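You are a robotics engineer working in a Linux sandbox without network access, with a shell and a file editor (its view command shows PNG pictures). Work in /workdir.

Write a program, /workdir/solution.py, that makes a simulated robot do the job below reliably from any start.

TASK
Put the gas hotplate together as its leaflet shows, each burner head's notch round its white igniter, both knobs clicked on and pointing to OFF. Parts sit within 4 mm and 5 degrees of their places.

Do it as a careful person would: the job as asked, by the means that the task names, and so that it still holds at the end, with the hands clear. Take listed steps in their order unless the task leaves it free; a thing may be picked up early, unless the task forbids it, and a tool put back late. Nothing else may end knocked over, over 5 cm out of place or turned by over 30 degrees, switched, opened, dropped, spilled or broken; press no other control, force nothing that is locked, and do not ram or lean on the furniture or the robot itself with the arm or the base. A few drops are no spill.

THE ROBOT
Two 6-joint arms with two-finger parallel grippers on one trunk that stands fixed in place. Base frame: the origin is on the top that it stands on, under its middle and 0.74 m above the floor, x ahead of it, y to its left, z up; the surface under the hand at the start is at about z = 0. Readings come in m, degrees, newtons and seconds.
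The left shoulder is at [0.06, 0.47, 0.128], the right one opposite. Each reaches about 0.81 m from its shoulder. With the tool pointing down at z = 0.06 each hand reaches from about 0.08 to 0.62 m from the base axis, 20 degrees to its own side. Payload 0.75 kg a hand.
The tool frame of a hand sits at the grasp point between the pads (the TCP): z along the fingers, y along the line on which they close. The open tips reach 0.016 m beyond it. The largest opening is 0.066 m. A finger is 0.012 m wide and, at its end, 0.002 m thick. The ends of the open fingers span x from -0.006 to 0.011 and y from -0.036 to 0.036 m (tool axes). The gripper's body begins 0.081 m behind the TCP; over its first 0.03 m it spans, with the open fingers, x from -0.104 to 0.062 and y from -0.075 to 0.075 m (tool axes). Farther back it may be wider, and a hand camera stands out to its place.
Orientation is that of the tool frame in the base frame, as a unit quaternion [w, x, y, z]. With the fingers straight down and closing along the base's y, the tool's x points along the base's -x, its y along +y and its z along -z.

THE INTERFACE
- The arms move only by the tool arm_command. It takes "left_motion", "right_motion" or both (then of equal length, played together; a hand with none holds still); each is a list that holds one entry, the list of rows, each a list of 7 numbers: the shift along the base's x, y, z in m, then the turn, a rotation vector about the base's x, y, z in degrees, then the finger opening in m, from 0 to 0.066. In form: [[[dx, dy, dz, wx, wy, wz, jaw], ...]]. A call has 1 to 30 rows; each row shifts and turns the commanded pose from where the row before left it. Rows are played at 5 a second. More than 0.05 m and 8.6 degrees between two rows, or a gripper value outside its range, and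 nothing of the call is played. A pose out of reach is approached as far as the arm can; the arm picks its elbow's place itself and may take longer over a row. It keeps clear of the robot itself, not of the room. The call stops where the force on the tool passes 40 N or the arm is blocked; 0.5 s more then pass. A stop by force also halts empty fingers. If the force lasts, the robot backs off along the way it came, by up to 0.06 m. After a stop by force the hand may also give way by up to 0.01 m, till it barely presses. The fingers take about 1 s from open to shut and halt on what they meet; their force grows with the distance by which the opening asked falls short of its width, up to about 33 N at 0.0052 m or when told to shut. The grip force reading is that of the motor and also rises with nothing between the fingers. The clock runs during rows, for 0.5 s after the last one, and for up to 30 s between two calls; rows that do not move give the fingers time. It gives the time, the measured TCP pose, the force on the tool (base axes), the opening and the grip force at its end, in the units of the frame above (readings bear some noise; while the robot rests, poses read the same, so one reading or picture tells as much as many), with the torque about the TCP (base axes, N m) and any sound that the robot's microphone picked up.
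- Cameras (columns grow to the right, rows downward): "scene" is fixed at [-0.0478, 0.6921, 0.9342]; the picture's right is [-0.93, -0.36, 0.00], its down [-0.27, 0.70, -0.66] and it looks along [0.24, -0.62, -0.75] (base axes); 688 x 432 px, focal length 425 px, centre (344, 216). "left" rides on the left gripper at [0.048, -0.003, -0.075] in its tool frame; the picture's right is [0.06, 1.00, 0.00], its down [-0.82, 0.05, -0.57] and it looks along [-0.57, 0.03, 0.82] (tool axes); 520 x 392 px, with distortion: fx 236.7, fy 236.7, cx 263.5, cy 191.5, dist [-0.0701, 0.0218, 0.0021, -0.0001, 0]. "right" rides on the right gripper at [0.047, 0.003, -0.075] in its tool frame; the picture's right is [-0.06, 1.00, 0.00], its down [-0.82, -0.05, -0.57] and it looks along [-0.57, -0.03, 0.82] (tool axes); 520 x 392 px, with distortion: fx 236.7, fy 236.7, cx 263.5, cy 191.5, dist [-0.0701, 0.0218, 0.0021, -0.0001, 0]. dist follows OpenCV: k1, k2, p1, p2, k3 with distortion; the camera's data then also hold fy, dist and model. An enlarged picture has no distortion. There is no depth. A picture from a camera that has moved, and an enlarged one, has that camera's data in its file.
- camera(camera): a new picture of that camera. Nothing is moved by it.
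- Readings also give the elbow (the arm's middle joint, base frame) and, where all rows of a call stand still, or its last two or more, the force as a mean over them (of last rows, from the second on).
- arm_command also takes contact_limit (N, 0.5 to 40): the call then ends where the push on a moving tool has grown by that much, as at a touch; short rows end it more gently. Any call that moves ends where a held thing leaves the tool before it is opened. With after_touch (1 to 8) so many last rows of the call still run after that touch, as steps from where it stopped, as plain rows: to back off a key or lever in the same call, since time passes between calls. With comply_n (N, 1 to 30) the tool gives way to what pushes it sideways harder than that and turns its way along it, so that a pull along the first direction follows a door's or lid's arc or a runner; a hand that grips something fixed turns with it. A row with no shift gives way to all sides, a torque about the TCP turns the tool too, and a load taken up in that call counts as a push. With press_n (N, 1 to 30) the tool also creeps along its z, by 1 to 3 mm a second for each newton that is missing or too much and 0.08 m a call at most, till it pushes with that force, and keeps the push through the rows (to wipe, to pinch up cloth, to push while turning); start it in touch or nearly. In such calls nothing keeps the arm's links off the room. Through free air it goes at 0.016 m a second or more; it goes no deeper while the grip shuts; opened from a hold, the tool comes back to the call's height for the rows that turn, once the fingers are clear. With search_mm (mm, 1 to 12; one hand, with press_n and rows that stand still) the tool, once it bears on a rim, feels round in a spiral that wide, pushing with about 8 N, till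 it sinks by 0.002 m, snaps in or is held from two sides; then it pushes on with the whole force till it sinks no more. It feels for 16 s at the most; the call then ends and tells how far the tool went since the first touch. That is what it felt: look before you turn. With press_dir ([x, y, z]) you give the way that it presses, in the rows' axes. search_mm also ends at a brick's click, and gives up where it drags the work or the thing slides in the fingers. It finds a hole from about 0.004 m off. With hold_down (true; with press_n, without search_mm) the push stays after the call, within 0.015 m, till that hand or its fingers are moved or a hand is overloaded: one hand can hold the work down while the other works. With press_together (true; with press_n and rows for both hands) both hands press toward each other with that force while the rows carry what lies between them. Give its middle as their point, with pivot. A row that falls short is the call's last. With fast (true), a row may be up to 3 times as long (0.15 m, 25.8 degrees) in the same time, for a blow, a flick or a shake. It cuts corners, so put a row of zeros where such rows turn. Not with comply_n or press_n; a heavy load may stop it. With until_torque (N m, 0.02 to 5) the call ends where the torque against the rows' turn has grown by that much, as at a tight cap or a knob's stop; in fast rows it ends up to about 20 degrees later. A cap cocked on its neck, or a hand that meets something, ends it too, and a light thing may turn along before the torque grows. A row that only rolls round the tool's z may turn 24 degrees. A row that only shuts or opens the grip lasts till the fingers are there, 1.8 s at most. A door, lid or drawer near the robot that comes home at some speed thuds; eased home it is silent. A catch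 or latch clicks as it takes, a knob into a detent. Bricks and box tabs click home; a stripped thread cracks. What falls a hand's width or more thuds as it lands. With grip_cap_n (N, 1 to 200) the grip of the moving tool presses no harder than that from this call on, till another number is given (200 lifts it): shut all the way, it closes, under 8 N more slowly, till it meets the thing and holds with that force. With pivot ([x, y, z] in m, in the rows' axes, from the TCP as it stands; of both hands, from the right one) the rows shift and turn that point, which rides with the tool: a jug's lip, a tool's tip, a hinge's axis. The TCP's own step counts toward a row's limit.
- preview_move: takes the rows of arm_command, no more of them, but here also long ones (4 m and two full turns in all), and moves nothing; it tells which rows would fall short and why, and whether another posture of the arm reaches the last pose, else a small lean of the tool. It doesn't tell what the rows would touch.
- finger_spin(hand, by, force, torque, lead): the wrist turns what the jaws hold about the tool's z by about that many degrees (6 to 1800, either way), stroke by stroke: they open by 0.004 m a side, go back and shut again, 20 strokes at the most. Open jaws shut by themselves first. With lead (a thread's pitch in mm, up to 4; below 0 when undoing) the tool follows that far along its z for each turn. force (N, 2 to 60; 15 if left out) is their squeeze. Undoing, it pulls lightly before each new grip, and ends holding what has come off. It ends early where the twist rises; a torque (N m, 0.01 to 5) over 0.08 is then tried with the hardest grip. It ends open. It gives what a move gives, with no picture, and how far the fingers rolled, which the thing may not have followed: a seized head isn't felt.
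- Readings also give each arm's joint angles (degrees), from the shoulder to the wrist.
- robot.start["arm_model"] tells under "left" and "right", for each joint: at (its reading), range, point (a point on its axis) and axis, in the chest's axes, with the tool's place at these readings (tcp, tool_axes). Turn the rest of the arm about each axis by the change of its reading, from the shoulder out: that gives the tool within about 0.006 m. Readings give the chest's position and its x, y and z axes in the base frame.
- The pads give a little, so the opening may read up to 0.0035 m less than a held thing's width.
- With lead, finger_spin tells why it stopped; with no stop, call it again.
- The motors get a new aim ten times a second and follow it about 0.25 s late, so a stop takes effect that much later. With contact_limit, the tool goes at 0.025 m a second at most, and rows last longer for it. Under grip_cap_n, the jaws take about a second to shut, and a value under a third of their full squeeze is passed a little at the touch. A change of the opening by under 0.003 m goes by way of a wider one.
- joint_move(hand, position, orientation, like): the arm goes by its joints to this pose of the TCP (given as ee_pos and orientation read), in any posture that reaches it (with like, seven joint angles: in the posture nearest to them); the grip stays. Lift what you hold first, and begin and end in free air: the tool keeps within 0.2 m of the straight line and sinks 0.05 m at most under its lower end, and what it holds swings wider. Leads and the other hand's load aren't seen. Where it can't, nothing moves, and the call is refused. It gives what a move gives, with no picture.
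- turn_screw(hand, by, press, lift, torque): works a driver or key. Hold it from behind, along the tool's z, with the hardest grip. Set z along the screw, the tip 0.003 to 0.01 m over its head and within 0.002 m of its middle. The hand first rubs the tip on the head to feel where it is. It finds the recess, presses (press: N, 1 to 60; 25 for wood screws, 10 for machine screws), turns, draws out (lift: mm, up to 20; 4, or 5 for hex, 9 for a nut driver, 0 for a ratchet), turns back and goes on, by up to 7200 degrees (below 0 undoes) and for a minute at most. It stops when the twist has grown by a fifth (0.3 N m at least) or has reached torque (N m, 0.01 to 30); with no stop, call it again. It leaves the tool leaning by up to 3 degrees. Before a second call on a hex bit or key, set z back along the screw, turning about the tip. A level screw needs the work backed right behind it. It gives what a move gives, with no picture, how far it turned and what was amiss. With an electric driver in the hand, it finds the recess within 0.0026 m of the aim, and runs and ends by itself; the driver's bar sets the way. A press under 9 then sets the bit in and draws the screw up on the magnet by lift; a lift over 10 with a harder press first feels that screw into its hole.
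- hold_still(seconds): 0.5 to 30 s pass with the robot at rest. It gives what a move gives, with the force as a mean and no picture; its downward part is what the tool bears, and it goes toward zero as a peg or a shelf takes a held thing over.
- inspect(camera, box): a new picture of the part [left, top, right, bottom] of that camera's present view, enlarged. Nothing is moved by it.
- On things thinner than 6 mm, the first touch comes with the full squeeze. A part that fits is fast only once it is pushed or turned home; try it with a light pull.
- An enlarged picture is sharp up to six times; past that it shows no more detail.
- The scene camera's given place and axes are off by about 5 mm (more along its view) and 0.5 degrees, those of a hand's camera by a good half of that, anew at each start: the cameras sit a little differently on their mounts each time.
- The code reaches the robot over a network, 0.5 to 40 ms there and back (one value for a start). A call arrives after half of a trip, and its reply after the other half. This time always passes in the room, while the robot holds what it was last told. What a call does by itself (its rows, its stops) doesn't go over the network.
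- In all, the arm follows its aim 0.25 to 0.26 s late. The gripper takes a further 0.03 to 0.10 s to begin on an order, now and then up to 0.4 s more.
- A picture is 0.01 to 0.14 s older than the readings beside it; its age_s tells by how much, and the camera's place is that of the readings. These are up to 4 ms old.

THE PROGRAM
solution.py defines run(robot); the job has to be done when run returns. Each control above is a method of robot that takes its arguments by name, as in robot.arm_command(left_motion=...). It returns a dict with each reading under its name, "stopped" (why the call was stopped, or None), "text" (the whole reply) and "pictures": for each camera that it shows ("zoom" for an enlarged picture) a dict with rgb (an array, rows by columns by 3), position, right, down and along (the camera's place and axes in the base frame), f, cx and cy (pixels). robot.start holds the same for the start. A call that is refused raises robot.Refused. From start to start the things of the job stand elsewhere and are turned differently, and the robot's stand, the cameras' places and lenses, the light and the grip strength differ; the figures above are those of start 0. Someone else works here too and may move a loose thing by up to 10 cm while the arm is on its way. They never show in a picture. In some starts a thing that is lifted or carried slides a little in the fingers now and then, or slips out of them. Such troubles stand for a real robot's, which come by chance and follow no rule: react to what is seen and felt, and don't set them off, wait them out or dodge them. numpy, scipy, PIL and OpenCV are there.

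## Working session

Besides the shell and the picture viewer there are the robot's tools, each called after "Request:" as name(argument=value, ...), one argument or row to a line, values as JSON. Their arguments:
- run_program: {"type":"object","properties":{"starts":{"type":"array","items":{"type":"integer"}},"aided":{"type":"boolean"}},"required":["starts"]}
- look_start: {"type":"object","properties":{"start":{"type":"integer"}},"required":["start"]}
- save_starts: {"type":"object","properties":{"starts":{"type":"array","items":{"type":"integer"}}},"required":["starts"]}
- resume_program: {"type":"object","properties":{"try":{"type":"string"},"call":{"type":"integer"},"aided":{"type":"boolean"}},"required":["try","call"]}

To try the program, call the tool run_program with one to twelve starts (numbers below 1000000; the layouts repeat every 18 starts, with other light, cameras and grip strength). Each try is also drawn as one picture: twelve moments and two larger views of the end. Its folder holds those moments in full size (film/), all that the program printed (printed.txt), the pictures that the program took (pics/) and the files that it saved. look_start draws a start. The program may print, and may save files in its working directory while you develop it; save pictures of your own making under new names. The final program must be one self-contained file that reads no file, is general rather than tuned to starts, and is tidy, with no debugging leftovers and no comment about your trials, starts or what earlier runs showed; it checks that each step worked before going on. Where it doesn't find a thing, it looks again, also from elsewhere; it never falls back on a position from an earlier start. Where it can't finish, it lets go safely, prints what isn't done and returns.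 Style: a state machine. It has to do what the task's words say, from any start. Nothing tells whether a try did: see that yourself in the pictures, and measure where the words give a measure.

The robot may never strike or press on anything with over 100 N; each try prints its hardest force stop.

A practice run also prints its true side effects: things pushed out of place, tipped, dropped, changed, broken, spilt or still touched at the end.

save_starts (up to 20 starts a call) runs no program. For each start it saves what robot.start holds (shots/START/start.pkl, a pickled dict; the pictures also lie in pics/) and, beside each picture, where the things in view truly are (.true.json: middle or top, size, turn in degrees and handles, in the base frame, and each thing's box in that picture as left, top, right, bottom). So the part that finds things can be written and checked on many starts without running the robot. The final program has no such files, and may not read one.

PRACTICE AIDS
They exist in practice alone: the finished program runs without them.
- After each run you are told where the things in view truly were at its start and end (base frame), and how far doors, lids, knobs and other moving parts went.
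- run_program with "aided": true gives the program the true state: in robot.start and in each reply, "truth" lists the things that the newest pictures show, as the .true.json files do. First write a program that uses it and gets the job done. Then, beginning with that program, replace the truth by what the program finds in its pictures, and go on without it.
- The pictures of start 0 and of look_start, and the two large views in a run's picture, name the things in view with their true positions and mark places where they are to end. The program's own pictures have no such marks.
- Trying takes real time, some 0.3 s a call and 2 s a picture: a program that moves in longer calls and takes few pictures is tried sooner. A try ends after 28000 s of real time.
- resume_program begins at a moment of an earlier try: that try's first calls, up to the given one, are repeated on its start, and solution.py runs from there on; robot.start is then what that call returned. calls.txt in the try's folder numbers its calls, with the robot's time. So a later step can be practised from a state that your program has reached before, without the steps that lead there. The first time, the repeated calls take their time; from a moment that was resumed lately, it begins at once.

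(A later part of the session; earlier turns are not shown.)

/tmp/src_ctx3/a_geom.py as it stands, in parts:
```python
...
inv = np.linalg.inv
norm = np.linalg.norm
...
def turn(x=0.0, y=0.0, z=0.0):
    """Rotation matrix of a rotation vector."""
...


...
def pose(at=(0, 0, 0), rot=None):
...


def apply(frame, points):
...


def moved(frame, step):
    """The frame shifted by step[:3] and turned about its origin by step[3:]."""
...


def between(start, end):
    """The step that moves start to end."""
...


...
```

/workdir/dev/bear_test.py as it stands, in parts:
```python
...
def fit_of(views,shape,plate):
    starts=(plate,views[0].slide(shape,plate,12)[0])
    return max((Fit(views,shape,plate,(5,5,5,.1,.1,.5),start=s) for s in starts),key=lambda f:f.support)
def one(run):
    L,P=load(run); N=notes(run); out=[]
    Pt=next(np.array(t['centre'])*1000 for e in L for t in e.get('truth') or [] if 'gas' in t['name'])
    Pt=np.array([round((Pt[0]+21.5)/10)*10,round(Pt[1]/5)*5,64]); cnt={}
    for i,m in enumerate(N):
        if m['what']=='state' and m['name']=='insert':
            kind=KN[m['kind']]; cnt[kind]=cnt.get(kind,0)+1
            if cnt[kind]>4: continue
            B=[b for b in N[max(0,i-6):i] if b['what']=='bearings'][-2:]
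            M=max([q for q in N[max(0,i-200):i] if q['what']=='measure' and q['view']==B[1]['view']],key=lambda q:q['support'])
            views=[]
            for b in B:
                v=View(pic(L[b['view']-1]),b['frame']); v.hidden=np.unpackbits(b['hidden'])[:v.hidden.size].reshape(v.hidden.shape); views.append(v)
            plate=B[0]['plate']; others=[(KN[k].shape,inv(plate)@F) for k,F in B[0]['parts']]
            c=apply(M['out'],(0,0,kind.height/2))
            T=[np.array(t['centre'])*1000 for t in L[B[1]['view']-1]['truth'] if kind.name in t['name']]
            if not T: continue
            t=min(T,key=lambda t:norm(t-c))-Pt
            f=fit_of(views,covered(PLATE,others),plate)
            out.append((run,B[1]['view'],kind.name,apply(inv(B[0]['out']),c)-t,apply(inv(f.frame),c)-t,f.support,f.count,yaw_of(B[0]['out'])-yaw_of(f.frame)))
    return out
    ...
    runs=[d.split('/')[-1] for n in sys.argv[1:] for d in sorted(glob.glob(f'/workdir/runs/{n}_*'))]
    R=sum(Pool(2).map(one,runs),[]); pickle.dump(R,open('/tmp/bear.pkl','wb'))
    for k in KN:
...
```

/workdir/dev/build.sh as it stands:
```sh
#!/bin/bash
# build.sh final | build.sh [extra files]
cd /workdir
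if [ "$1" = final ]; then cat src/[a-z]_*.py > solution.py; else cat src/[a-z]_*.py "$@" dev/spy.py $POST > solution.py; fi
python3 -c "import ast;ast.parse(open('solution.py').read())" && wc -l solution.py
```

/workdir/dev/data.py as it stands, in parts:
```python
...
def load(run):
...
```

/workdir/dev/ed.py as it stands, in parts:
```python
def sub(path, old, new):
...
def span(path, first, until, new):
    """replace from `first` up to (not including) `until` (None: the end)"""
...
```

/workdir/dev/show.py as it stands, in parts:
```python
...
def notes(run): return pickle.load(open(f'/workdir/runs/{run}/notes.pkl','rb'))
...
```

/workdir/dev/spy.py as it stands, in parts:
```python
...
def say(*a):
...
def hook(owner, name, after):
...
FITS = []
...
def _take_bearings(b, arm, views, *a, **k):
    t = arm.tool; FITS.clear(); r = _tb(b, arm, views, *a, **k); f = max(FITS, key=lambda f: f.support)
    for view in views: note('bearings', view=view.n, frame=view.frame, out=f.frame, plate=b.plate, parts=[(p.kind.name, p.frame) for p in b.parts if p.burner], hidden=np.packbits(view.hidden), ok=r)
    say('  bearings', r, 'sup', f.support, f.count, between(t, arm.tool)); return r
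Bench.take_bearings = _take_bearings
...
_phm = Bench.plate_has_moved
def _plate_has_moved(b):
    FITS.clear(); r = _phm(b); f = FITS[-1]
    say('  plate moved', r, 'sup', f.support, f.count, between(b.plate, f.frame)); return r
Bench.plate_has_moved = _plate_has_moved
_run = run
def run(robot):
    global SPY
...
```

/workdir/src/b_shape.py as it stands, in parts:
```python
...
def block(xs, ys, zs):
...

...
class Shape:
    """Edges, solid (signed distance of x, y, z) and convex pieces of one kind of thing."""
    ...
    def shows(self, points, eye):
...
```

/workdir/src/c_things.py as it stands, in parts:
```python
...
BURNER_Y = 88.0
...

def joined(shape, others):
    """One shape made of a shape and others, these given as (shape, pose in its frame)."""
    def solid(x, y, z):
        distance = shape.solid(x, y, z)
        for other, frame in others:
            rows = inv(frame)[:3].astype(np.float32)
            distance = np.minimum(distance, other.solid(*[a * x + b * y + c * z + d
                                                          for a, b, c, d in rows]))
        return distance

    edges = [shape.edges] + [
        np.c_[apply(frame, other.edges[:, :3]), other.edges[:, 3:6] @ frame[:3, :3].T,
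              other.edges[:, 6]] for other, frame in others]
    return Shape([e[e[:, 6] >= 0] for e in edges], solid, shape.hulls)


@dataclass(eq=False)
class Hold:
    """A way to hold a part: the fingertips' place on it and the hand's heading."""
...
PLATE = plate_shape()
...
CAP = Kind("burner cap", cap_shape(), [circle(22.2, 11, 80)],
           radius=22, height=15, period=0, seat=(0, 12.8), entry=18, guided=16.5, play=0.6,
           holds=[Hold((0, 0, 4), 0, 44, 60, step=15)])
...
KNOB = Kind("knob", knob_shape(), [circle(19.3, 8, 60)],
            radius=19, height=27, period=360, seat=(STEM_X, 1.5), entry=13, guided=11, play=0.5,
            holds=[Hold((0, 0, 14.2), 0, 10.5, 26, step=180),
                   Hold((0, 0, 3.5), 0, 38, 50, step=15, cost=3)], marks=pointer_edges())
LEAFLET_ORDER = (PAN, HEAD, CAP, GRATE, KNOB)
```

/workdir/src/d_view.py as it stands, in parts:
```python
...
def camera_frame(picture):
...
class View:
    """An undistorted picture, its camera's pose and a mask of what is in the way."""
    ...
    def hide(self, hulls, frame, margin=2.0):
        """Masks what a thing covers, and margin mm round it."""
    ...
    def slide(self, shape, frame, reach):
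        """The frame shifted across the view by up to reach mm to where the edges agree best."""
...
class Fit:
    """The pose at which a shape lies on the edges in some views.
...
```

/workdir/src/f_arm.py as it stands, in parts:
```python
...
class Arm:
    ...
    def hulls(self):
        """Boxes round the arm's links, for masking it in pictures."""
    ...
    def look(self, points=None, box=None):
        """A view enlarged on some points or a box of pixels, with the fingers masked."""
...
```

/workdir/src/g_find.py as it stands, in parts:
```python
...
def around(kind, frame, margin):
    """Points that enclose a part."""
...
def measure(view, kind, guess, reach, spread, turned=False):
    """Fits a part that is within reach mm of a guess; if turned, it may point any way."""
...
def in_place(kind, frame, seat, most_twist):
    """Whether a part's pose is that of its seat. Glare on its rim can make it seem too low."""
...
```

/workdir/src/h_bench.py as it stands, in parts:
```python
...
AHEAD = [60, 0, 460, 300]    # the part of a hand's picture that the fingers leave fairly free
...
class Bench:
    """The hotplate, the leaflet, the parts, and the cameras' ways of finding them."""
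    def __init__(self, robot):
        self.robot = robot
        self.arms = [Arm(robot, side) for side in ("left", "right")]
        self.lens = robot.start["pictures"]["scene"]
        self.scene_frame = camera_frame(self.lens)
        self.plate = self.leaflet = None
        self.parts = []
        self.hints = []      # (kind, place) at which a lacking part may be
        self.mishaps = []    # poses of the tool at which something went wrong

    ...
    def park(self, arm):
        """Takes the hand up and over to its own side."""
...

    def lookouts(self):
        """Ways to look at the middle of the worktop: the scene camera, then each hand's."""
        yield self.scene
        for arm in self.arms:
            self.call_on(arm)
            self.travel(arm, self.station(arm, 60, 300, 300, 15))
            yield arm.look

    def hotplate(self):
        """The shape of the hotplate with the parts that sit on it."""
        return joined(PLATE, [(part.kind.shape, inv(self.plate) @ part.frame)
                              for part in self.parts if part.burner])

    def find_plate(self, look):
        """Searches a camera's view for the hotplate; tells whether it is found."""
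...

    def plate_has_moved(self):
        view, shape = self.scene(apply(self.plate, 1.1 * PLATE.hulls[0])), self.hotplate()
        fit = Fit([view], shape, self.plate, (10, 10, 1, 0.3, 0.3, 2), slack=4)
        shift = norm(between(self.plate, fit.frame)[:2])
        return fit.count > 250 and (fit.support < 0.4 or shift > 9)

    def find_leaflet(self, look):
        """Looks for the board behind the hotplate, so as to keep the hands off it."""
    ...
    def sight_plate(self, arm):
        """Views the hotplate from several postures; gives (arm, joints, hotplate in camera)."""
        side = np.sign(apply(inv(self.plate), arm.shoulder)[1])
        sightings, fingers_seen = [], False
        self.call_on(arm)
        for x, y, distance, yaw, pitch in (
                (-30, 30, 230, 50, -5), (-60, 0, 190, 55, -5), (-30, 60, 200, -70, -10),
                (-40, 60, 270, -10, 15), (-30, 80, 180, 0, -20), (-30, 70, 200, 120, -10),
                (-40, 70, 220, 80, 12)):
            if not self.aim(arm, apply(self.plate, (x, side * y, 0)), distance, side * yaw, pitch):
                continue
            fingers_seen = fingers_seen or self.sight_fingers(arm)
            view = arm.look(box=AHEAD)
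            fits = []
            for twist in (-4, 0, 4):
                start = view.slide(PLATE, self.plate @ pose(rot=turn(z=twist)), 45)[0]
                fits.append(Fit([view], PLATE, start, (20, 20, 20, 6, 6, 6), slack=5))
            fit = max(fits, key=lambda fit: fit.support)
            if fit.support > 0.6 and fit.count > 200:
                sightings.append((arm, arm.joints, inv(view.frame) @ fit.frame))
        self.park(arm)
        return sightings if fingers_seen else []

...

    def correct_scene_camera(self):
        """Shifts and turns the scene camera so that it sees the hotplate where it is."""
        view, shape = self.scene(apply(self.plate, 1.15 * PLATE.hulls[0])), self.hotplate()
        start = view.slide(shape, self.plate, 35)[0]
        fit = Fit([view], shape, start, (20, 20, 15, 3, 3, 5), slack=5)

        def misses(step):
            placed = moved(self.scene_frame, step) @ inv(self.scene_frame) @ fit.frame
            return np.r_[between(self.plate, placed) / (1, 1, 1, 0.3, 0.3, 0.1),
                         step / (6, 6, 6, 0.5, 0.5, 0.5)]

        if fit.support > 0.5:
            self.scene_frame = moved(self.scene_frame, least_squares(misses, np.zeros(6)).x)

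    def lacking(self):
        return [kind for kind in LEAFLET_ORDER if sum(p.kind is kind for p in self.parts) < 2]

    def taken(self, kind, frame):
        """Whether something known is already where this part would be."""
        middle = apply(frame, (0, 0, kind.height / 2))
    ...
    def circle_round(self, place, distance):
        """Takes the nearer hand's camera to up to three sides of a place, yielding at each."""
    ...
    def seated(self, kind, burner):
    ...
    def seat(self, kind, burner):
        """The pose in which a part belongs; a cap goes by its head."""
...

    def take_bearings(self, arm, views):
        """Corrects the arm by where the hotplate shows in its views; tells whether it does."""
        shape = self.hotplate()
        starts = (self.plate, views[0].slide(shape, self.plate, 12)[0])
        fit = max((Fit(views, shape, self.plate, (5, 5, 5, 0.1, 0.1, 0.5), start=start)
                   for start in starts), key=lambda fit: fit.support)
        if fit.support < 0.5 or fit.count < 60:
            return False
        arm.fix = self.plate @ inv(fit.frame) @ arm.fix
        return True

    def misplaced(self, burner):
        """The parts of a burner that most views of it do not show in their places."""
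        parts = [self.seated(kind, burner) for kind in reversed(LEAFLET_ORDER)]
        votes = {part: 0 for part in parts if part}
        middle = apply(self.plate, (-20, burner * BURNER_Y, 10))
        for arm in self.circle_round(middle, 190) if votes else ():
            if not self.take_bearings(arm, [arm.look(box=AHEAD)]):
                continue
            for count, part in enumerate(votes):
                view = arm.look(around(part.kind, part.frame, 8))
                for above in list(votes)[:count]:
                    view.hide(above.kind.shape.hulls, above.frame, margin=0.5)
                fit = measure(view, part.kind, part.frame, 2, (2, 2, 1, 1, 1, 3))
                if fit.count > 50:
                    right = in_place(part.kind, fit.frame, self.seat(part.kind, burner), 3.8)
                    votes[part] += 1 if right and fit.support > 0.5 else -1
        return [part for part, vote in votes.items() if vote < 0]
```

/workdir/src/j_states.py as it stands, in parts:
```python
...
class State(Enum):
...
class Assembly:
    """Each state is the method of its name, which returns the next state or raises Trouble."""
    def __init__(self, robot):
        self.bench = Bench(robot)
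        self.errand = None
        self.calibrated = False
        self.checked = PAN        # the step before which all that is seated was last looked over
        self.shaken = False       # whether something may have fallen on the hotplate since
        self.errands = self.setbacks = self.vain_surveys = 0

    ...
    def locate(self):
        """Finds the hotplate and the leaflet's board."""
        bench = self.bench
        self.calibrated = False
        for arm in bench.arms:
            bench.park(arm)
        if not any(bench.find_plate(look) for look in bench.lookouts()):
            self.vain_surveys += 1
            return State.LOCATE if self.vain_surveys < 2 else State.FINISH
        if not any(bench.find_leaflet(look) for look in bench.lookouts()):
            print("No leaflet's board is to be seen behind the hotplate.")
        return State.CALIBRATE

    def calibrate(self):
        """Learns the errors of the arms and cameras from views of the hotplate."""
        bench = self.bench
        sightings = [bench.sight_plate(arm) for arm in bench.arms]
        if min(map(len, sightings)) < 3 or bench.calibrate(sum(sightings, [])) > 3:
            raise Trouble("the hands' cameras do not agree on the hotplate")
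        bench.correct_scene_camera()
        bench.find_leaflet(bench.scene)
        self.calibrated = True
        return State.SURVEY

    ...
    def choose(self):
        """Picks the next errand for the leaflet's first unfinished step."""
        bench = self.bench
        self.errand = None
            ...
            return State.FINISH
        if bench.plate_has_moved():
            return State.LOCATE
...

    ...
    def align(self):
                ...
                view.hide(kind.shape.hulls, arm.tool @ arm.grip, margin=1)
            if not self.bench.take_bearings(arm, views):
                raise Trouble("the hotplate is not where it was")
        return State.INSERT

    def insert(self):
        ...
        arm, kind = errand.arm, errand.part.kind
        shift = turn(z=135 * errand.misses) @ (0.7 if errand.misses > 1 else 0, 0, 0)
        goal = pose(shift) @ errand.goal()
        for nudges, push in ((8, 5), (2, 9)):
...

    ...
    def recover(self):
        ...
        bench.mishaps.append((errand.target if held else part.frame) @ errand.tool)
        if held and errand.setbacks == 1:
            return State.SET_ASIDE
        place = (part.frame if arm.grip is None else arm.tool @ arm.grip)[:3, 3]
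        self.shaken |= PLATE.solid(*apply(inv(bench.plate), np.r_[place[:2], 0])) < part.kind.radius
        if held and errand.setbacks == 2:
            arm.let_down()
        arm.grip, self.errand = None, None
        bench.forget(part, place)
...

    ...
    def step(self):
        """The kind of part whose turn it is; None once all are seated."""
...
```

```bash
cd /workdir/dev; sed -i "s/B=\[b for b in N\[max(0,i-6):i\] if b\['what'\]=='bearings'\]\[-2:\]/B=[b for b in N[max(0,i-30):i] if b['what']=='bearings'][-2:]\n            if len(B)<2: continue/" bear_test.py; time python3 bear_test.py 020 021 022 023
```

```text
drip pan 68 joint [ 0.11 -0.15  0.18] [0.33 0.37 0.36] [0.48 0.84 1.03] | own [ 0.12 -0.13  0.18] [0.33 0.38 0.38] [0.46 0.84 1.01] diff [0.   0.1  0.17] sup [0.78 0.84 0.88] count [180.  216.  243.5]
burner head 77 joint [-0.08 -0.27 -0.17] [0.47 0.73 0.35] [0.49 0.82 3.77] | own [ 0.07 -0.13 -0.22] [0.38 0.39 0.33] [0.47 0.79 1.21] diff [0.28 0.66 2.62] sup [0.67 0.73 0.78] count [100.  190.4 200. ]
burner cap 64 joint [-0.49 -0.3  -0.04] [0.45 0.47 0.53] [0.78 1.16 2.14] | own [-0.3  -0.28 -0.2 ] [0.36 0.41 0.51] [0.62 0.96 1.28] diff [0.26 0.4  1.65] sup [0.79 0.9  0.96] count [118. 123. 146.]
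grate 66 joint [ 0.01 -0.13 -0.3 ] [0.42 0.5  0.4 ] [0.52 0.83 2.21] | own [ 0.05 -0.17 -0.4 ] [0.44 0.46 0.47] [0.54 0.81 2.22] diff [0.18 0.42 0.96] sup [0.   0.72 0.8 ] count [  0.   29.5 276.5]
knob 62 joint [-0.04 -0.19 -0.83] [0.46 0.34 0.36] [0.56 0.84 1.08] | own [ 0.06 -0.18 -0.81] [0.42 0.34 0.34] [0.63 0.82 0.86] diff [0.1 0.2 0.3] sup [0.86 0.88 0.92] count [182.  187.1 204.5]
020_start37 494 burner head [-0.11 -0.06  0.38] [0.58 0.46 0.59] 0.77 200 0.23
022_start123 1074 grate [ 0.25 -0.05 -0.37] [-0.67 -0.31 -1.63] 1.0 34 0.25
022_start129 419 burner head [ 1.45 -1.31  0.12] [ 0.41  0.03 -0.19] 0.92 212 0.39
022_start129 854 burner cap [ 1.58 -1.45  1.15] [ 0.73 -0.03  0.73] 0.83 261 0.65
023_start122 601 burner head [ 1.53 -3.45 -0.38] [ 0.75 -0.95 -0.56] 0.98 140 0.82
023_start122 640 burner head [ 0.65 -3.53  0.1 ] [-0.04 -1.17 -0.08] 0.98 136 0.8
023_start122 681 burner head [ 1.22 -3.19 -0.35] [ 0.61 -0.93 -0.56] 0.97 134 0.81
real	0m39.555s
user	0m41.692s
sys	0m2.114s
```

```bash
cd /workdir/dev; python3 - <<'E'
import pickle,numpy as np
np.set_printoptions(suppress=True,precision=2,linewidth=200)
R=pickle.load(open('/tmp/bear.pkl','rb'))
for r in R:
    if r[2]=='burner head' and (int(r[0].split('start')[1])%18==14 or np.linalg.norm(r[4][:2])>.8): print(*r[:5],round(r[5],2),r[6],round(r[7],2))
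for r in R:
    if r[2]=='grate' and (r[6]<150 or r[5]<.72 or np.linalg.norm(r[4][:2])>1): print(*r[:5],round(r[5],2),r[6],round(r[7],2))
E
sed 's/(5,5,5,.1,.1,.5)/(5,5,5,.4,.4,.8)/; s#/tmp/bear.pkl#/tmp/bear2.pkl#' bear_test.py > /tmp/b2.py; cp /tmp/b2.py b2.py; python3 b2.py 020 021 022 023 | sed 's/joint.*| own/own/'; rm b2.py
```

```text
020_start37 358 burner head [-0.61 -0.38 -0.28] [-0.75 -0.48 -0.23] 0.71 196 0.0
021_start101 295 burner head [ 0.02 -0.61  0.44] [ 0.55 -0.98  0.56] 0.79 196 -0.18
021_start104 309 burner head [-0.2  -0.63 -0.57] [-0.42 -0.44 -0.63] 0.73 197 0.07
021_start104 452 burner head [-0.55 -0.61 -0.67] [-0.43 -0.32 -0.67] 0.85 209 0.11
021_start104 516 burner head [-0.39 -0.1  -0.13] [-0.28  0.17 -0.1 ] 0.81 205 0.1
021_start104 586 burner head [-0.27 -1.01 -0.22] [-0.16 -0.74 -0.26] 0.8 207 0.1
021_start112 354 burner head [ 0.54 -0.27  0.27] [ 1.   -0.59  0.54] 0.77 195 -0.13
022_start122 525 burner head [-0.17  0.04 -0.39] [ 0.29 -0.14 -0.43] 0.76 200 -0.13
022_start122 730 burner head [-0.14  0.44 -0.41] [ 0.04  0.47 -0.24] 0.77 201 -0.08
022_start122 798 burner head [ 0.46 -0.18 -0.44] [ 0.66 -0.15 -0.28] 0.76 199 -0.08
022_start122 866 burner head [ 0.04 -0.67 -0.4 ] [ 0.2  -0.7  -0.32] 0.76 200 -0.11
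023_start104 322 burner head [ 0.33 -0.17 -0.76] [ 0.48 -0.21 -0.61] 0.73 195 0.0
023_start104 473 burner head [-0.06 -0.48 -0.04] [ 0.13 -0.32 -0.02] 0.83 225 0.13
023_start104 513 burner head [-0.56 -0.5  -0.3 ] [-0.43 -0.38 -0.25] 0.83 211 0.11
023_start122 320 burner head [-0.02 -0.73 -0.07] [ 0.11 -0.6   0.04] 0.77 202 0.03
023_start122 601 burner head [ 1.53 -3.45 -0.38] [ 0.75 -0.95 -0.56] 0.98 140 0.82
023_start122 640 burner head [ 0.65 -3.53  0.1 ] [-0.04 -1.17 -0.08] 0.98 136 0.8
023_start122 681 burner head [ 1.22 -3.19 -0.35] [ 0.61 -0.93 -0.56] 0.97 134 0.81
023_start140 313 burner head [-0.52 -0.42 -0.18] [-0.15 -0.2  -0.23] 0.8 207 0.03
023_start140 456 burner head [ 0.06  0.01 -0.88] [ 0.27  0.05 -0.84] 0.76 203 -0.04
020_start37 708 grate [ 0.04 -0.59  0.12] [ 0.09 -0.58 -0.11] 1.0 43 0.1
020_start37 856 grate [-0.32 -0.57 -0.27] [-0.33 -0.65 -0.13] 1.0 34 0.09
020_start39 987 grate [-0.17 -0.53  0.23] [-0.31 -0.47 -0.44] 1.0 34 -0.17
020_start57 784 grate [-0.47 -0.03  0.33] [-0.43 -0.05  0.05] 1.0 30 0.15
020_start57 863 grate [ 0.    0.04 -0.03] [ 0.12 -0.19 -0.07] 0.0 0 -0.03
020_start62 1032 grate [ 0.2   0.19 -0.55] [ 0.02  0.3  -0.85] 1.0 36 -0.04
020_start8 749 grate [ 0.51 -0.11  0.17] [ 0.57 -0.07 -0.02] 1.0 32 0.24
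020_start8 949 grate [-0.12  0.25 -0.46] [-0.37  0.28 -0.72] 1.0 31 -0.01
021_start100 757 grate [-0.17  0.35 -0.55] [-0.06  0.2  -0.64] 1.0 34 -0.09
021_start100 895 grate [ 0.28 -0.57  0.04] [ 0.   -0.57 -0.04] 1.0 38 0.0
021_start105 878 grate [ 0.22 -0.69  0.28] [-0.37 -0.63 -0.27] 1.0 35 -0.3
021_start106 730 grate [-0.24 -0.41  0.09] [-0.44 -0.35 -0.24] 1.0 34 0.27
021_start107 806 grate [-0.49  0.24 -0.4 ] [-0.75  0.3  -0.8 ] 1.0 34 -0.21
021_start108 813 grate [ 0.06 -0.33 -0.05] [-0.18 -0.51  0.12] 0.0 0 -0.02
021_start108 958 grate [-0.23 -0.77 -0.27] [-0.25 -0.59 -0.5 ] 1.0 31 -0.06
021_start110 779 grate [0.44 0.35 0.1 ] [0.69 0.24 0.17] 0.7 612 -0.01
021_start112 796 grate [-0.36  0.25  0.51] [-0.34  0.19 -0.02] 1.0 33 0.07
021_start112 876 grate [ 0.73 -0.34 -0.33] [ 0.9  -0.27 -0.39] 0.0 0 0.06
021_start113 667 grate [0.2  0.06 0.12] [ 0.09  0.1  -0.29] 1.0 29 0.31
021_start113 815 grate [-0.19  0.08  0.45] [-0.24  0.19 -0.25] 1.0 33 -0.21
021_start114 891 grate [-0.54  0.23 -0.26] [-0.68  0.3  -0.39] 1.0 36 0.09
022_start121 1188 grate [-0.19 -0.07 -0.22] [-0.45  0.02 -0.18] 1.0 32 0.04
022_start123 1074 grate [ 0.25 -0.05 -0.37] [-0.67 -0.31 -1.63] 1.0 34 0.25
022_start125 901 grate [-0.36 -0.48 -0.49] [-0.23 -0.38 -0.71] 0.88 137 -0.24
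022_start128 1025 grate [-0.73 -0.31  0.56] [-0.31 -0.2  -0.13] 0.94 34 0.48
022_start129 1009 grate [ 1.27 -1.81 -0.5 ] [ 1.18 -1.67 -0.56] 0.0 0 0.05
022_start129 1077 grate [ 0.79 -2.07 -0.25] [ 0.93 -2.01 -0.46] 0.0 0 0.0
023_start141 1333 grate [-0.3  -0.21 -0.1 ] [-0.09 -0.25 -0.32] 0.0 0 -0.01
023_start141 1596 grate [ 0.27 -0.2  -0.18] [ 0.36 -0.13 -0.6 ] 1.0 31 -0.2
023_start142 815 grate [-0.76 -0.57  0.19] [-0.77 -0.52 -0.19] 1.0 42 0.31
023_start143 928 grate [ 0.49 -0.28 -0.39] [ 0.5  -0.24 -0.42] 1.0 31 0.05
023_start143 1072 grate [ 0.08  0.24 -0.7 ] [-0.17  0.25 -0.91] 1.0 32 -0.1
drip pan 68 own [ 0.2  -0.09  0.19] [0.31 0.46 0.38] [0.49 0.88 1.3 ] diff [0.12 0.38 0.5 ] sup [0.79 0.84 0.89] count [180.  216.7 244. ]
burner head 77 own [ 0.1  -0.17 -0.25] [0.37 0.33 0.31] [0.43 0.75 1.25] diff [0.36 0.73 3.08] sup [0.67 0.74 0.78] count [100.  187.8 200. ]
burner cap 64 own [-0.18 -0.29 -0.18] [0.36 0.44 0.51] [0.59 0.95 1.35] diff [0.38 0.63 1.78] sup [0.79 0.9  0.97] count [118. 123. 146.]
grate 66 own [ 0.09 -0.18 -0.4 ] [0.43 0.46 0.48] [0.53 0.8  2.22] diff [0.21 0.44 0.87] sup [0.   0.72 0.8 ] count [  0.   29.5 276.5]
knob 62 own [ 0.12 -0.18 -0.78] [0.42 0.35 0.34] [0.63 0.81 0.95] diff [0.16 0.29 0.52] sup [0.87 0.88 0.92] count [182.  187.1 204.5]
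020_start8 320 burner head [-0.54 -0.22  0.2 ] [ 0.38 -0.42  0.05] 0.79 197 -0.12
021_start101 827 grate [-0.34  0.29  0.03] [ 0.42 -0.04 -0.03] 0.9 292 0.03
022_start121 581 burner head [ 0.24  0.47 -0.44] [ 1.06 -0.15 -0.89] 0.8 198 -0.25
022_start123 1074 grate [ 0.25 -0.05 -0.37] [-0.58 -0.32 -1.61] 1.0 34 0.26
022_start129 419 burner head [ 1.45 -1.31  0.12] [ 0.34  0.23 -0.25] 0.93 213 0.4
022_start129 782 burner cap [-0.47 -0.2  -0.05] [ 0.18 -0.83 -0.04] 0.94 181 0.09
022_start129 854 burner cap [ 1.58 -1.45  1.15] [0.65 0.07 0.77] 0.83 259 0.64
023_start122 601 burner head [ 1.53 -3.45 -0.38] [ 0.57 -0.52 -0.58] 0.99 140 0.91
023_start122 640 burner head [ 0.65 -3.53  0.1 ] [-0.29 -0.61 -0.12] 0.98 137 0.91
023_start122 681 burner head [ 1.22 -3.19 -0.35] [ 0.29 -0.26 -0.58] 0.98 132 0.93
```

```bash
cd /workdir/dev; cat ed.py; python3 - <<'E'
from ed import *
span('src/c_things.py','def joined(shape, others):','@dataclass(eq=False)\nclass Hold','''def joined(shape, others, their_edges=True):
    """One shape made of a shape and others, these given as (shape, pose in its frame)."""
    def solid(x, y, z):
        distance = shape.solid(x, y, z)
        for other, frame in others:
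            rows = inv(frame)[:3].astype(np.float32)
            distance = np.minimum(distance, other.solid(*[a * x + b * y + c * z + d
                                                          for a, b, c, d in rows]))
        return distance

    edges = [shape.edges] + [
        np.c_[apply(frame, other.edges[:, :3]), other.edges[:, 3:6] @ frame[:3, :3].T,
              other.edges[:, 6]] for other, frame in others if their_edges]
    return Shape([e[e[:, 6] >= 0] for e in edges], solid, shape.hulls)


''')
E
grep -n "def joined" -A22 ../src/c_things.py; cat ../src/i_plan.py
```

```text
def sub(path, old, new):
    path='/workdir/'+path; s=open(path).read(); assert s.count(old)==1,(path,s.count(old),old); open(path,'w').write(s.replace(old,new))
def span(path, first, until, new):
    """replace from `first` up to (not including) `until` (None: the end)"""
    path='/workdir/'+path; s=open(path).read(); assert s.count(first)==1,(path,s.count(first),first); i=s.index(first); j=len(s) if until is None else s.index(until,i+1); open(path,'w').write(s[:i]+new+s[j:])
199:def joined(shape, others, their_edges=True):
200-    """One shape made of a shape and others, these given as (shape, pose in its frame)."""
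201-    def solid(x, y, z):
202-        distance = shape.solid(x, y, z)
203-        for other, frame in others:
204-            rows = inv(frame)[:3].astype(np.float32)
205-            distance = np.minimum(distance, other.solid(*[a * x + b * y + c * z + d
206-                                                          for a, b, c, d in rows]))
207-        return distance
208-
209-    edges = [shape.edges] + [
210-        np.c_[apply(frame, other.edges[:, :3]), other.edges[:, 3:6] @ frame[:3, :3].T,
211-              other.edges[:, 6]] for other, frame in others if their_edges]
212-    return Shape([e[e[:, 6] >= 0] for e in edges], solid, shape.hulls)
213-
214-
215-@dataclass(eq=False)
216-class Hold:
217-    """A way to hold a part: the fingertips' place on it and the hand's heading."""
218-    at: tuple
219-    yaw: float
220-    width: float
221-    opening: float
# --------------------------------------------------------------------------
# Choosing who takes which part where, and by which hold
# --------------------------------------------------------------------------

CRAMPED = 100    # cost of a hold at which a finger may brush something


@dataclass(eq=False)
class Errand:
    part: Part
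    arm: Arm
    hold: Hold
    tool: np.ndarray      # the tool's pose in the part's frame
    target: np.ndarray    # the part's pose at the end
    burner: int           # 0 if the part is only put down for the next hand
    cost: float
    misses: int = 0       # times that the part has not gone in
    setbacks: int = 0
    fast: bool = False    # whether a knob has withstood a pull

    def gap_fits(self):
        """Whether the shut fingers are as far apart as the part is wide."""
        return max(self.hold.width - 6, 0.6) < self.arm.gap < self.hold.width + 5

    def clicked(self):
        heard = any(sound in self.arm.sounds for sound in ("snap", "click"))
        return self.part.kind is KNOB and bool(self.burner) and (heard or self.fast)

    def askew(self):
        """Degrees by which the part has tipped in the fingers."""
        return tilt_of(self.tool @ self.arm.grip)

    def goal(self):
        """The tool's pose at the end; a part that has tipped far is left to right itself."""
        return self.target @ (inv(self.arm.grip) if self.askew() < 15 else self.tool)

    def has_worsened(self, bench):
        """Whether the hold is much harder to take, as the part now lies, than was reckoned."""
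        tool = self.part.frame @ self.tool
        now = awkwardness(bench, self.arm, self.part, tool, self.hold.opening)
        return now > self.cost + CRAMPED / 2 and not self.clicked()


def awkwardness(bench, arm, part, tool, gap):
    """How cramped the arm and the hand are at a pose; infinite if it is impossible."""
    if norm(tool[:2, 3] - arm.shoulder[:2]) > 760:
        return np.inf
    room = arm.room(tool)
    if room < 5 or arm.room(raised(tool, 70)) < 2.5:
        return np.inf
    points = apply(tool, hand_points(gap))
    clear = bench.clearance(points, part)
    if foot_clearance(tool, gap) < 40:
        clear = min(clear, foot_clearance(arm.chain.forward(arm.posture(tool))[0], gap))
    if clear < -3 or points[:, 2].min() < min(part.frame[2, 3], 0) + 1:
        return np.inf
    slope = np.degrees(np.arcsin(tool[2, 1]))
    mishaps = sum(norm(between(tool, mishap)) < 12 for mishap in bench.mishaps)
    return (10 / min(room, 25) + (10 / (min(clear, 25) + 2) if clear > 1 else CRAMPED + 1 - clear)
            + abs(arm.posture(tool)[5]) / 600 + (slope / 15) ** 2
            + 1.5 * mishaps + CRAMPED * (mishaps // 2))


def plan_errand(bench, arm, part, target, burner, leans):
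    """The easiest way for an arm to take a part to a pose, or None."""
    kind, errands = part.kind, []
    period = kind.period if burner or kind is GRATE else 0
    for lean in leans:
        for hold in kind.holds:
            angles = np.arange(0, 360, hold.step)
            taking, leaving = (
                np.array([awkwardness(bench, arm, part, frame @ hold.tool(angle, lean), gap)
                          for angle in angles])
                for frame, gap in ((part.frame, hold.opening),
                                   (target, hold.width if burner else hold.opening)))
            if kind is HEAD and burner:    # the camera has to see the notch
                leaving += np.where(np.abs(wrap(angles)) > 50, np.inf, np.abs(wrap(angles)) / 200)
            costs = taking[:, None] + leaving + abs(lean) / 20 + hold.cost
            if period:
                costs[(angles[:, None] - angles) % period > 0] = np.inf
            first, last = np.unravel_index(costs.argmin(), costs.shape)
            errands.append(Errand(part, arm, hold, hold.tool(angles[first], lean),
                                  target @ pose(rot=turn(z=angles[last] - angles[first])),
                                  burner, costs.min()))
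    return easiest(errands)


def easiest(errands):
    return min((errand for errand in errands if errand and np.isfinite(errand.cost)),
               key=lambda errand: errand.cost, default=None)


def plan_seating(bench, part, burners):
    return easiest(plan_errand(bench, arm, part, bench.seat(part.kind, burner), burner, (0,))
                   for burner in burners for arm in bench.arms)


def first_roomy(errands):
    """The first errand that leaves the fingers room, or else the easiest of them all."""
    best = None
    for errand in errands:
        best = easiest([best, errand])
        if best and best.cost < CRAMPED:
            break
    return best


def free_spots(bench, part, arms):
    """The four roomiest places on the worktop that these arms all reach."""
    outline = np.vstack([part.kind.shape.edges[::3, :3], [(0, 0, 5)]])
    outline = np.vstack([outline * (scale, scale, 0.5) for scale in (1.05, 0.6)])
    grain = 1 if len(arms) > 1 else 3
    rated = []
    for at in block(range(84, 480, 6 * grain), range(-480, 481, 10 * grain), (0,)):
        spot = pose(at, bench.plate[:3, :3])
        stretch = max(norm(at[:2] - arm.shoulder[:2]) for arm in arms)
        stretch -= norm(part.kind.holds[0].at[:2])
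        away = norm(at - part.frame[:3, 3])
        if 230 < stretch < 560 and away > 30:
            clear = bench.clearance(apply(spot, outline), part)
            if clear > 8:
                rated.append((min(clear, 45) - max(stretch - 490, 0) / 6 - away / 500, spot))
    chosen = []
    for _, spot in sorted(rated, key=lambda entry: -entry[0]):
        if len(chosen) < 4 and all(norm(spot[:2, 3] - other[:2, 3]) > 22 for other in chosen):
            chosen.append(spot)
    return chosen


def plan_moving(bench, part, burners=()):
    """An errand that puts a part on the worktop, from where it can be taken to these burners."""
    arms, lying = bench.nearest_arms(part.frame[:3, 3]), part.frame
    spots = free_spots(bench, part, arms if burners else arms[:1])

    def by_way_of(spot, arm, leans):
        errand = plan_errand(bench, arm, part, spot, 0, leans)
        if errand and burners:
            part.frame = errand.target
            onward = plan_seating(bench, part, burners)
            part.frame = lying
            errand.cost += onward.cost if onward else np.inf
        return errand

    return first_roomy(easiest(by_way_of(spot, arm, leans) for spot in spots)
                       for arm in arms for leans in ((0,), (10, -10, 20, -20), (30, -30, 40, -40)))


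def neighbours(bench, frame, radius):
    """The parts within a radius of a pose, the uppermost first."""
    near = [part for part in bench.parts
            if norm(part.frame[:2, 3] - frame[:2, 3]) < radius + 0.7 * part.kind.radius]
    return sorted(near, key=lambda part: -part.frame[2, 3] - part.kind.height)


def options(bench, kind, burners):
    """Errands that help to get parts of a kind onto these burners, the most direct first."""
    later = LEAFLET_ORDER[LEAFLET_ORDER.index(kind) + 1:]
    for burner in burners:
        for part in neighbours(bench, bench.seat(kind, burner), 0.8 * kind.radius):
            if part.kind in later and part.frame[2, 3] > PLATE_HEIGHT / 2:
                yield plan_moving(bench, part)
                return
    loose = [part for part in bench.parts if part.kind is kind and not part.burner]
    loose = [part for part in loose if not part.lies_flat] or loose
    direct = easiest(plan_seating(bench, part, burners) for part in loose)
    if direct and not direct.hold.cost:
        yield direct
    yield easiest([direct] + [plan_moving(bench, part, burners) for part in loose])
    for part in loose:
        if not part.lies_flat:
            yield plan_moving(bench, part)
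        for place in (part.frame, bench.plate @ pose((-200, 0, 0))):
            for other in neighbours(bench, place, kind.radius + 60):
                if other is not part and not other.burner:
                    yield plan_moving(bench, other)
```

```bash
cd /workdir/dev; python3 - <<'E'
from ed import *
B='src/h_bench.py'; S='src/j_states.py'
sub(B,'''        self.scene_frame = camera_frame(self.lens)
        self.plate = self.leaflet = None''','''        self.scene_frame = camera_frame(self.lens)
        self.scene_agrees = False    # whether the scene camera has been matched to the hands'
        self.plate = self.leaflet = None''')
sub(B,'''    def lookouts(self):
        """Ways to look at the middle of the worktop: the scene camera, then each hand's."""
        yield self.scene
''','''    def lookouts(self, scene=True):
        """Ways to look at the middle of the worktop: the scene camera, then each hand's."""
        if scene:
            yield self.scene
''')
sub(B,'''    def hotplate(self):
        """The shape of the hotplate with the parts that sit on it."""
        return joined(PLATE, [(part.kind.shape, inv(self.plate) @ part.frame)
                              for part in self.parts if part.burner])
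''','''    def hotplate(self, their_edges=True):
        """The shape of the hotplate with the parts that sit on it."""
        return joined(PLATE, [(part.kind.shape, inv(self.plate) @ part.frame)
                              for part in self.parts if part.burner], their_edges)
''')
sub(B,'''    def plate_has_moved(self):
        view,''','''    def plate_has_moved(self):
        """Whether the scene camera shows that the hotplate has left its place."""
        if not self.scene_agrees:
            return False
        view,''')
sub(B,'''        sightings, fingers_seen = [], False
''','''        shape, sightings, fingers_seen = self.hotplate(), [], False
''')
sub(B,'''                start = view.slide(PLATE, self.plate @ pose(rot=turn(z=twist)), 45)[0]
                fits.append(Fit([view], PLATE, start,''','''                start = view.slide(shape, self.plate @ pose(rot=turn(z=twist)), 45)[0]
                fits.append(Fit([view], shape, start,''')
span(B,'    def correct_scene_camera(self):','    def lacking','''    def correct_scene_camera(self):
        """Moves the scene camera so that it sees the hotplate where it is, if it sees enough."""
        self.scene_frame = camera_frame(self.lens)
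        view, shape = self.scene(apply(self.plate, 1.2 * PLATE.hulls[0])), self.hotplate()
        starts = [view.slide(shape, self.plate, reach)[0] for reach in (20, 35, 60)]
        fit = max((Fit([view], shape, start, (20, 20, 15, 3, 3, 5), slack=5) for start in starts),
                  key=lambda fit: fit.support * min(fit.count, 300))
        if fit.support < 0.55 or fit.count < 300:
            return False

        def misses(step):
            placed = moved(self.scene_frame, step) @ inv(self.scene_frame) @ fit.frame
            return np.r_[between(self.plate, placed) / (1, 1, 1, 0.3, 0.3, 0.1),
                         step / (6, 6, 6, 0.5, 0.5, 0.5)]

        self.scene_frame = moved(self.scene_frame, least_squares(misses, np.zeros(6)).x)
        return True

''')
span(B,'    def take_bearings(self, arm, views):',None,'''    def take_bearings(self, arm, views):
        """Corrects the arm by where the hotplate shows in its views; tells whether it does.

        The parts on it have some play, so they count only where too little else shows.
        """
        for shape, least in ((self.hotplate(their_edges=False), 100), (self.hotplate(), 60)):
            starts = (self.plate, views[0].slide(shape, self.plate, 12)[0])
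            fit = max((Fit(views, shape, self.plate, (5, 5, 5, 0.15, 0.15, 0.5), start=start)
                       for start in starts), key=lambda fit: fit.support)
            if fit.support > 0.55 and fit.count > least:
                arm.fix = self.plate @ inv(fit.frame) @ arm.fix
                return True
        return False

    def misplaced(self, burner):
        """Measures a burner's parts anew; gives those that most views show out of place."""
        parts = [self.seated(kind, burner) for kind in reversed(LEAFLET_ORDER)]
        fits = {part: [] for part in parts if part}
        middle = apply(self.plate, (-20, burner * BURNER_Y, 10))
        for arm in self.circle_round(middle, 190) if fits else ():
            if not self.take_bearings(arm, [arm.look(box=AHEAD)]):
                continue
            for count, part in enumerate(fits):
                view = arm.look(around(part.kind, part.frame, 8))
                for above in list(fits)[:count]:
                    view.hide(above.kind.shape.hulls, above.frame, margin=0.5)
                fit = measure(view, part.kind, part.frame, 4 * part.kind.play, (2, 2, 1, 1, 1, 3))
                fits[part] += [fit] * (fit.count > 50)
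        wrong = []
        for part, seen in fits.items():
            right = [between(part.frame, fit.frame) for fit in seen if fit.support > 0.5
                     and in_place(part.kind, fit.frame, self.seat(part.kind, burner), 3.8)]
            if 2 * len(right) < len(seen):
                wrong.append(part)
            elif right:
                part.frame = moved(part.frame, np.median(right, axis=0) * (1, 1, 0, 0, 0, 1))
        return wrong


''')
sub(S,'''        self.shaken = False       # whether something may have fallen on the hotplate since
''','''        self.shaken = False       # whether something may have shifted its parts since
        self.astray = False       # whether a hand has not found the hotplate in its place
''')
sub(S,'''        self.calibrated = False
        for arm in bench.arms:
            bench.park(arm)
        if not any(bench.find_plate(look) for look in bench.lookouts()):''','''        self.calibrated = self.astray = False
        for arm in bench.arms:
            bench.park(arm)
        if not any(map(bench.find_plate, bench.lookouts())):''')
sub(S,'''        if not any(bench.find_leaflet(look) for look in bench.lookouts()):''','''        if not any(map(bench.find_leaflet, bench.lookouts())):''')
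sub(S,'''        bench.correct_scene_camera()
        bench.find_leaflet(bench.scene)
''','''        bench.scene_agrees = any(bench.correct_scene_camera() for _ in bench.lookouts())
        any(map(bench.find_leaflet, bench.lookouts(scene=bench.scene_agrees)))
''')
sub(S,'''        if bench.plate_has_moved():''','''        if self.astray or bench.plate_has_moved():''')
sub(S,'''            if not self.bench.take_bearings(arm, views):
                raise''','''            self.astray = not self.bench.take_bearings(arm, views)
            if self.astray:
                raise''')
sub(S,'''        if held and errand.setbacks == 1:
            return State.SET_ASIDE
        place = (part.frame if arm.grip is None else arm.tool @ arm.grip)[:3, 3]
        self.shaken |= PLATE.solid(*apply(inv(bench.plate), np.r_[place[:2], 0])) < part.kind.radius
''','''        place = (part.frame if arm.grip is None else arm.tool @ arm.grip)[:3, 3]
        self.shaken |= PLATE.solid(*apply(inv(bench.plate), np.r_[place[:2], 0])) < part.kind.radius
        if held and errand.setbacks == 1:
            return State.SET_ASIDE
''')
sub(S,'''(0.7 if errand.misses > 1 else 0, 0, 0)
        goal = pose(shift) @ errand.goal()''','''(0.25 * errand.misses, 0, 0)
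        goal = pose(shift) @ errand.goal()''')
sub('dev/spy.py',"f = max(FITS, key=lambda f: f.support)","f = max(FITS[-2:], key=lambda f: f.support)")
sub('dev/spy.py',"say('  bearings', r, 'sup'","say('  bearings', r, len(FITS) // 2, 'sup'")
sub('dev/spy.py',"""    FITS.clear(); r = _phm(b); f = FITS[-1]
""","""    FITS.clear(); r = _phm(b)
    if not FITS: return r
    f = FITS[-1]
""")
sub('dev/spy.py',"_run = run\n","hook(Bench, 'correct_scene_camera', lambda r, b: say('scene camera', r, [(round(f.support, 2), f.count) for f in FITS[-3:]], between(camera_frame(b.lens), b.scene_frame)))\n_run = run\n")
E
cat > scene_test.py <<'E'
"""offline: correct_scene_camera on logged pictures"""
from show import *
class B(Bench):
    def __init__(s): pass
for d in sorted(glob.glob('/workdir/runs/02*')):
    run=d.split('/')[-1]; L,P=load(run); N=notes(run)
    i=[k for k,m in enumerate(N) if m['what']=='state' and m['name']=='survey'][0]
    m=[m for m in N[:i] if m['what']=='leaflet'][-1]; e=L[m['n']-2]
    b=B(); b.plate=m['plate']; b.parts=[]; b.lens=e['pic']
    J={}
    for q in L[:e['n']]:
        for s in('left','right'):
            if s+'_elbow' in q and s+'_ee_pos' in q: J[s]=(np.array(q[s+'_elbow'])*1000,np.array(q[s+'_ee_pos'])*1000)
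    def scene(points=None):
        v=View(pic(e),b.scene_frame); cube=block(*[(-45,45)]*3)
        for s,(el,t) in J.items():
            K=[np.array([60,470*(1 if s=='left' else -1),0]),el,t+(0,0,230),t]
            v.hide([np.vstack([a+cube,c+cube]) for a,c in zip(K,K[1:])],np.eye(4))
        return v
    b.scene=scene; F=[]; init=Fit.__init__
    def spy(f,*a,**k): init(f,*a,**k); F.append(f)
    Fit.__init__=spy; r=b.correct_scene_camera(); Fit.__init__=init
    print(run,r,[(round(f.support,2),f.count) for f in F],between(camera_frame(b.lens),b.scene_frame).round(1),np.round(e['pic']['position'],1))
E
python3 scene_test.py
```

```text
020_start37 True [(0.77, 577), (0.77, 577), (0.77, 577)] [ 1.6 -0.2  0.3  0.1 -0.4 -0.4] [-0.7 -1.6  1.5]
020_start39 True [(0.85, 932), (0.85, 932), (0.85, 932)] [10.3 -1.1 -3.2  0.1 -0.3 -0.4] [-0.2  0.7  1.2]
020_start49 True [(0.87, 936), (0.87, 936), (0.87, 936)] [-0.7  6.2  6.9  0.4 -0.1 -0.2] [-0.1  0.8  1.3]
020_start57 True [(0.88, 939), (0.88, 939), (0.88, 939)] [12.2 -3.1 -7.4 -0.1 -0.4 -0.3] [-0.1  0.5  1. ]
020_start62 True [(0.87, 888), (0.87, 888), (0.87, 888)] [-7.4 -1.2 -2.4  0.2  0.3  0.2] [0.  0.8 1. ]
020_start8 True [(0.84, 785), (0.84, 785), (0.84, 785)] [-7.9  6.1  4.2  0.2  0.1  0.5] [-0.4  1.   1.1]
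021_start100 True [(0.82, 937), (0.82, 937), (0.82, 937)] [ 0.6 -0.5 -2.5 -0.   0.3 -0.5] [-0.1  0.5  1. ]
021_start101 True [(0.87, 933), (0.87, 933), (0.87, 933)] [-1.8 -4.9 -6.3  0.3 -0.   0.6] [-0.1  0.7  1. ]
021_start102 True [(0.88, 964), (0.88, 964), (0.88, 964)] [-3.1 -4.1 -8.6 -0.  -0.   1. ] [-0.   0.2  1.2]
021_start104 True [(0.86, 891), (0.86, 891), (0.86, 891)] [-8.4 -6.9  3.8 -0.3  0.3 -0.2] [-0.7 -1.2  1.2]
021_start105 True [(0.87, 929), (0.87, 929), (0.87, 929)] [11.3  4.4  2.6  0.5 -0.1 -0.3] [-0.1  0.6  0.9]
021_start106 True [(0.82, 830), (0.82, 830), (0.82, 830)] [-0.1  2.3  4.4  0.1 -0.2  0.3] [-0.4  1.   1.1]
021_start107 True [(0.85, 835), (0.85, 835), (0.85, 835)] [ 4.6  4.5 -7.  -0.1  0.1  0.1] [-0.5 -1.2  1.3]
021_start108 True [(0.83, 861), (0.83, 861), (0.83, 861)] [-7.4 -5.5  0.6 -0.4  0.1 -0.3] [-0.2 -1.   1.2]
021_start110 True [(0.83, 689), (0.83, 689), (0.83, 689)] [-11.1  -1.    5.1  -0.4   0.2   0.5] [-0.6  1.2  1.2]
021_start112 True [(0.83, 917), (0.83, 917), (0.83, 917)] [ 2.9  1.9 -4.   0.1  0.1  0.4] [ 0.1 -0.7  1. ]
021_start113 True [(0.86, 441), (0.86, 441), (0.86, 441)] [-6.1  4.7  3.6  0.1 -0.2 -0.3] [-0.3  1.   1. ]
021_start114 True [(0.93, 330), (0.93, 330), (0.93, 330)] [-5.2 -5.4  3.2  0.3 -0.2  0.1] [-0.2 -1.3  0.5]
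022_start120 True [(0.87, 934), (0.87, 934), (0.87, 934)] [-6.9 -3.   3.2 -0.3  0.1  1. ] [-0.3  0.6  1.3]
022_start121 True [(0.88, 929), (0.88, 929), (0.88, 929)] [ 7.1 -5.2 -6.1 -0.5 -0.5  0.2] [-0.2  0.8  1.2]
022_start122 True [(0.87, 927), (0.87, 927), (0.87, 927)] [-1.3  1.   2.8  0.5 -0.1  0.1] [-0.1 -0.7  0.9]
022_start123 True [(0.88, 928), (0.88, 928), (0.88, 928)] [-6.5 -0.4  4.5  0.3  0.2 -1.1] [-0.6 -0.9  1.5]
022_start124 True [(0.85, 928), (0.85, 928), (0.85, 928)] [-1.   0.8  1.  -0.2  0.3  0.2] [-0.4  0.8  1.3]
022_start125 True [(0.85, 937), (0.85, 937), (0.85, 937)] [ 6.2 -3.4  1.4 -0.4 -0.3  0.4] [-0.1 -0.4  1. ]
022_start126 True [(0.88, 939), (0.88, 939), (0.88, 939)] [ 0.6  1.7  3.6 -0.  -0.1 -0.9] [-0.   0.6  1. ]
022_start127 True [(0.88, 929), (0.88, 929), (0.88, 929)] [ 7.6  5.3 -6.4  0.1 -0.5  0.4] [-0.4 -0.7  1.2]
022_start128 True [(0.86, 934), (0.86, 934), (0.86, 934)] [-0.  -4.1 -1.3  0.4 -0.4  0.5] [-0.1  0.5  1. ]
022_start129 True [(0.84, 869), (0.84, 869), (0.84, 869)] [-3.7 -0.6 -0.2 -0.   0.4 -0.3] [-0.2 -0.9  1.2]
023_start104 True [(0.86, 891), (0.86, 891), (0.86, 891)] [-8.8 -6.6  3.7 -0.3  0.3 -0.2] [-0.7 -1.2  1.2]
023_start122 True [(0.87, 927), (0.87, 927), (0.87, 927)] [-1.5  1.   2.6  0.5 -0.1  0.1] [-0.1 -0.7  0.9]
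023_start140 True [(0.85, 926), (0.85, 926), (0.85, 926)] [-4.9  3.1  2.4  0.4  0.   0.1] [-0.3 -0.6  0.9]
023_start141 False [(0.15, 41), (0.29, 191), (0.29, 191)] [0. 0. 0. 0. 0. 0.] [-0.2 -1.5  1.1]
023_start142 True [(0.85, 886), (0.85, 886), (0.85, 886)] [ 6.4  2.6 -5.9  0.1 -0.1  0. ] [-0.3 -0.9  1.2]
023_start143 True [(0.86, 928), (0.86, 928), (0.86, 928)] [ 7.6  5.  -7.3  0.2 -0.5 -0.2] [-0.5 -0.9  1.5]
```

```bash
cd /workdir/dev; python3 - <<'E'
from ed import *
sub('src/h_bench.py','''        starts = [view.slide(shape, self.plate, reach)[0] for reach in (20, 35, 60)]
        fit = max((Fit([view], shape, start, (20, 20, 15, 3, 3, 5), slack=5) for start in starts),
                  key=lambda fit: fit.support * min(fit.count, 300))
''','''        start = view.slide(shape, self.plate, 50)[0]
        fit = Fit([view], shape, start, (20, 20, 15, 3, 3, 5), slack=5)
''')
E
cat > x_blind.py <<'E'

# experiment: the scene camera sees nothing; the hotplate is located anew before caps and knobs
_scene = Bench.scene
def _blind(b, points=None):
    v = _scene(b, points)
    if b.lens['position'][1] > -1.4: v.hidden[:] = 1
    return v
Bench.scene = _blind
_check = Assembly.check
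def _check2(a):
    new = a.checked is not a.step(); r = _check(a)
    if new and a.step() in (CAP, KNOB): a.astray = True
    return r
Assembly.check = _check2
E
cd /workdir; dev/build.sh dev/x_blind.py
```

```text
2245 solution.py
```

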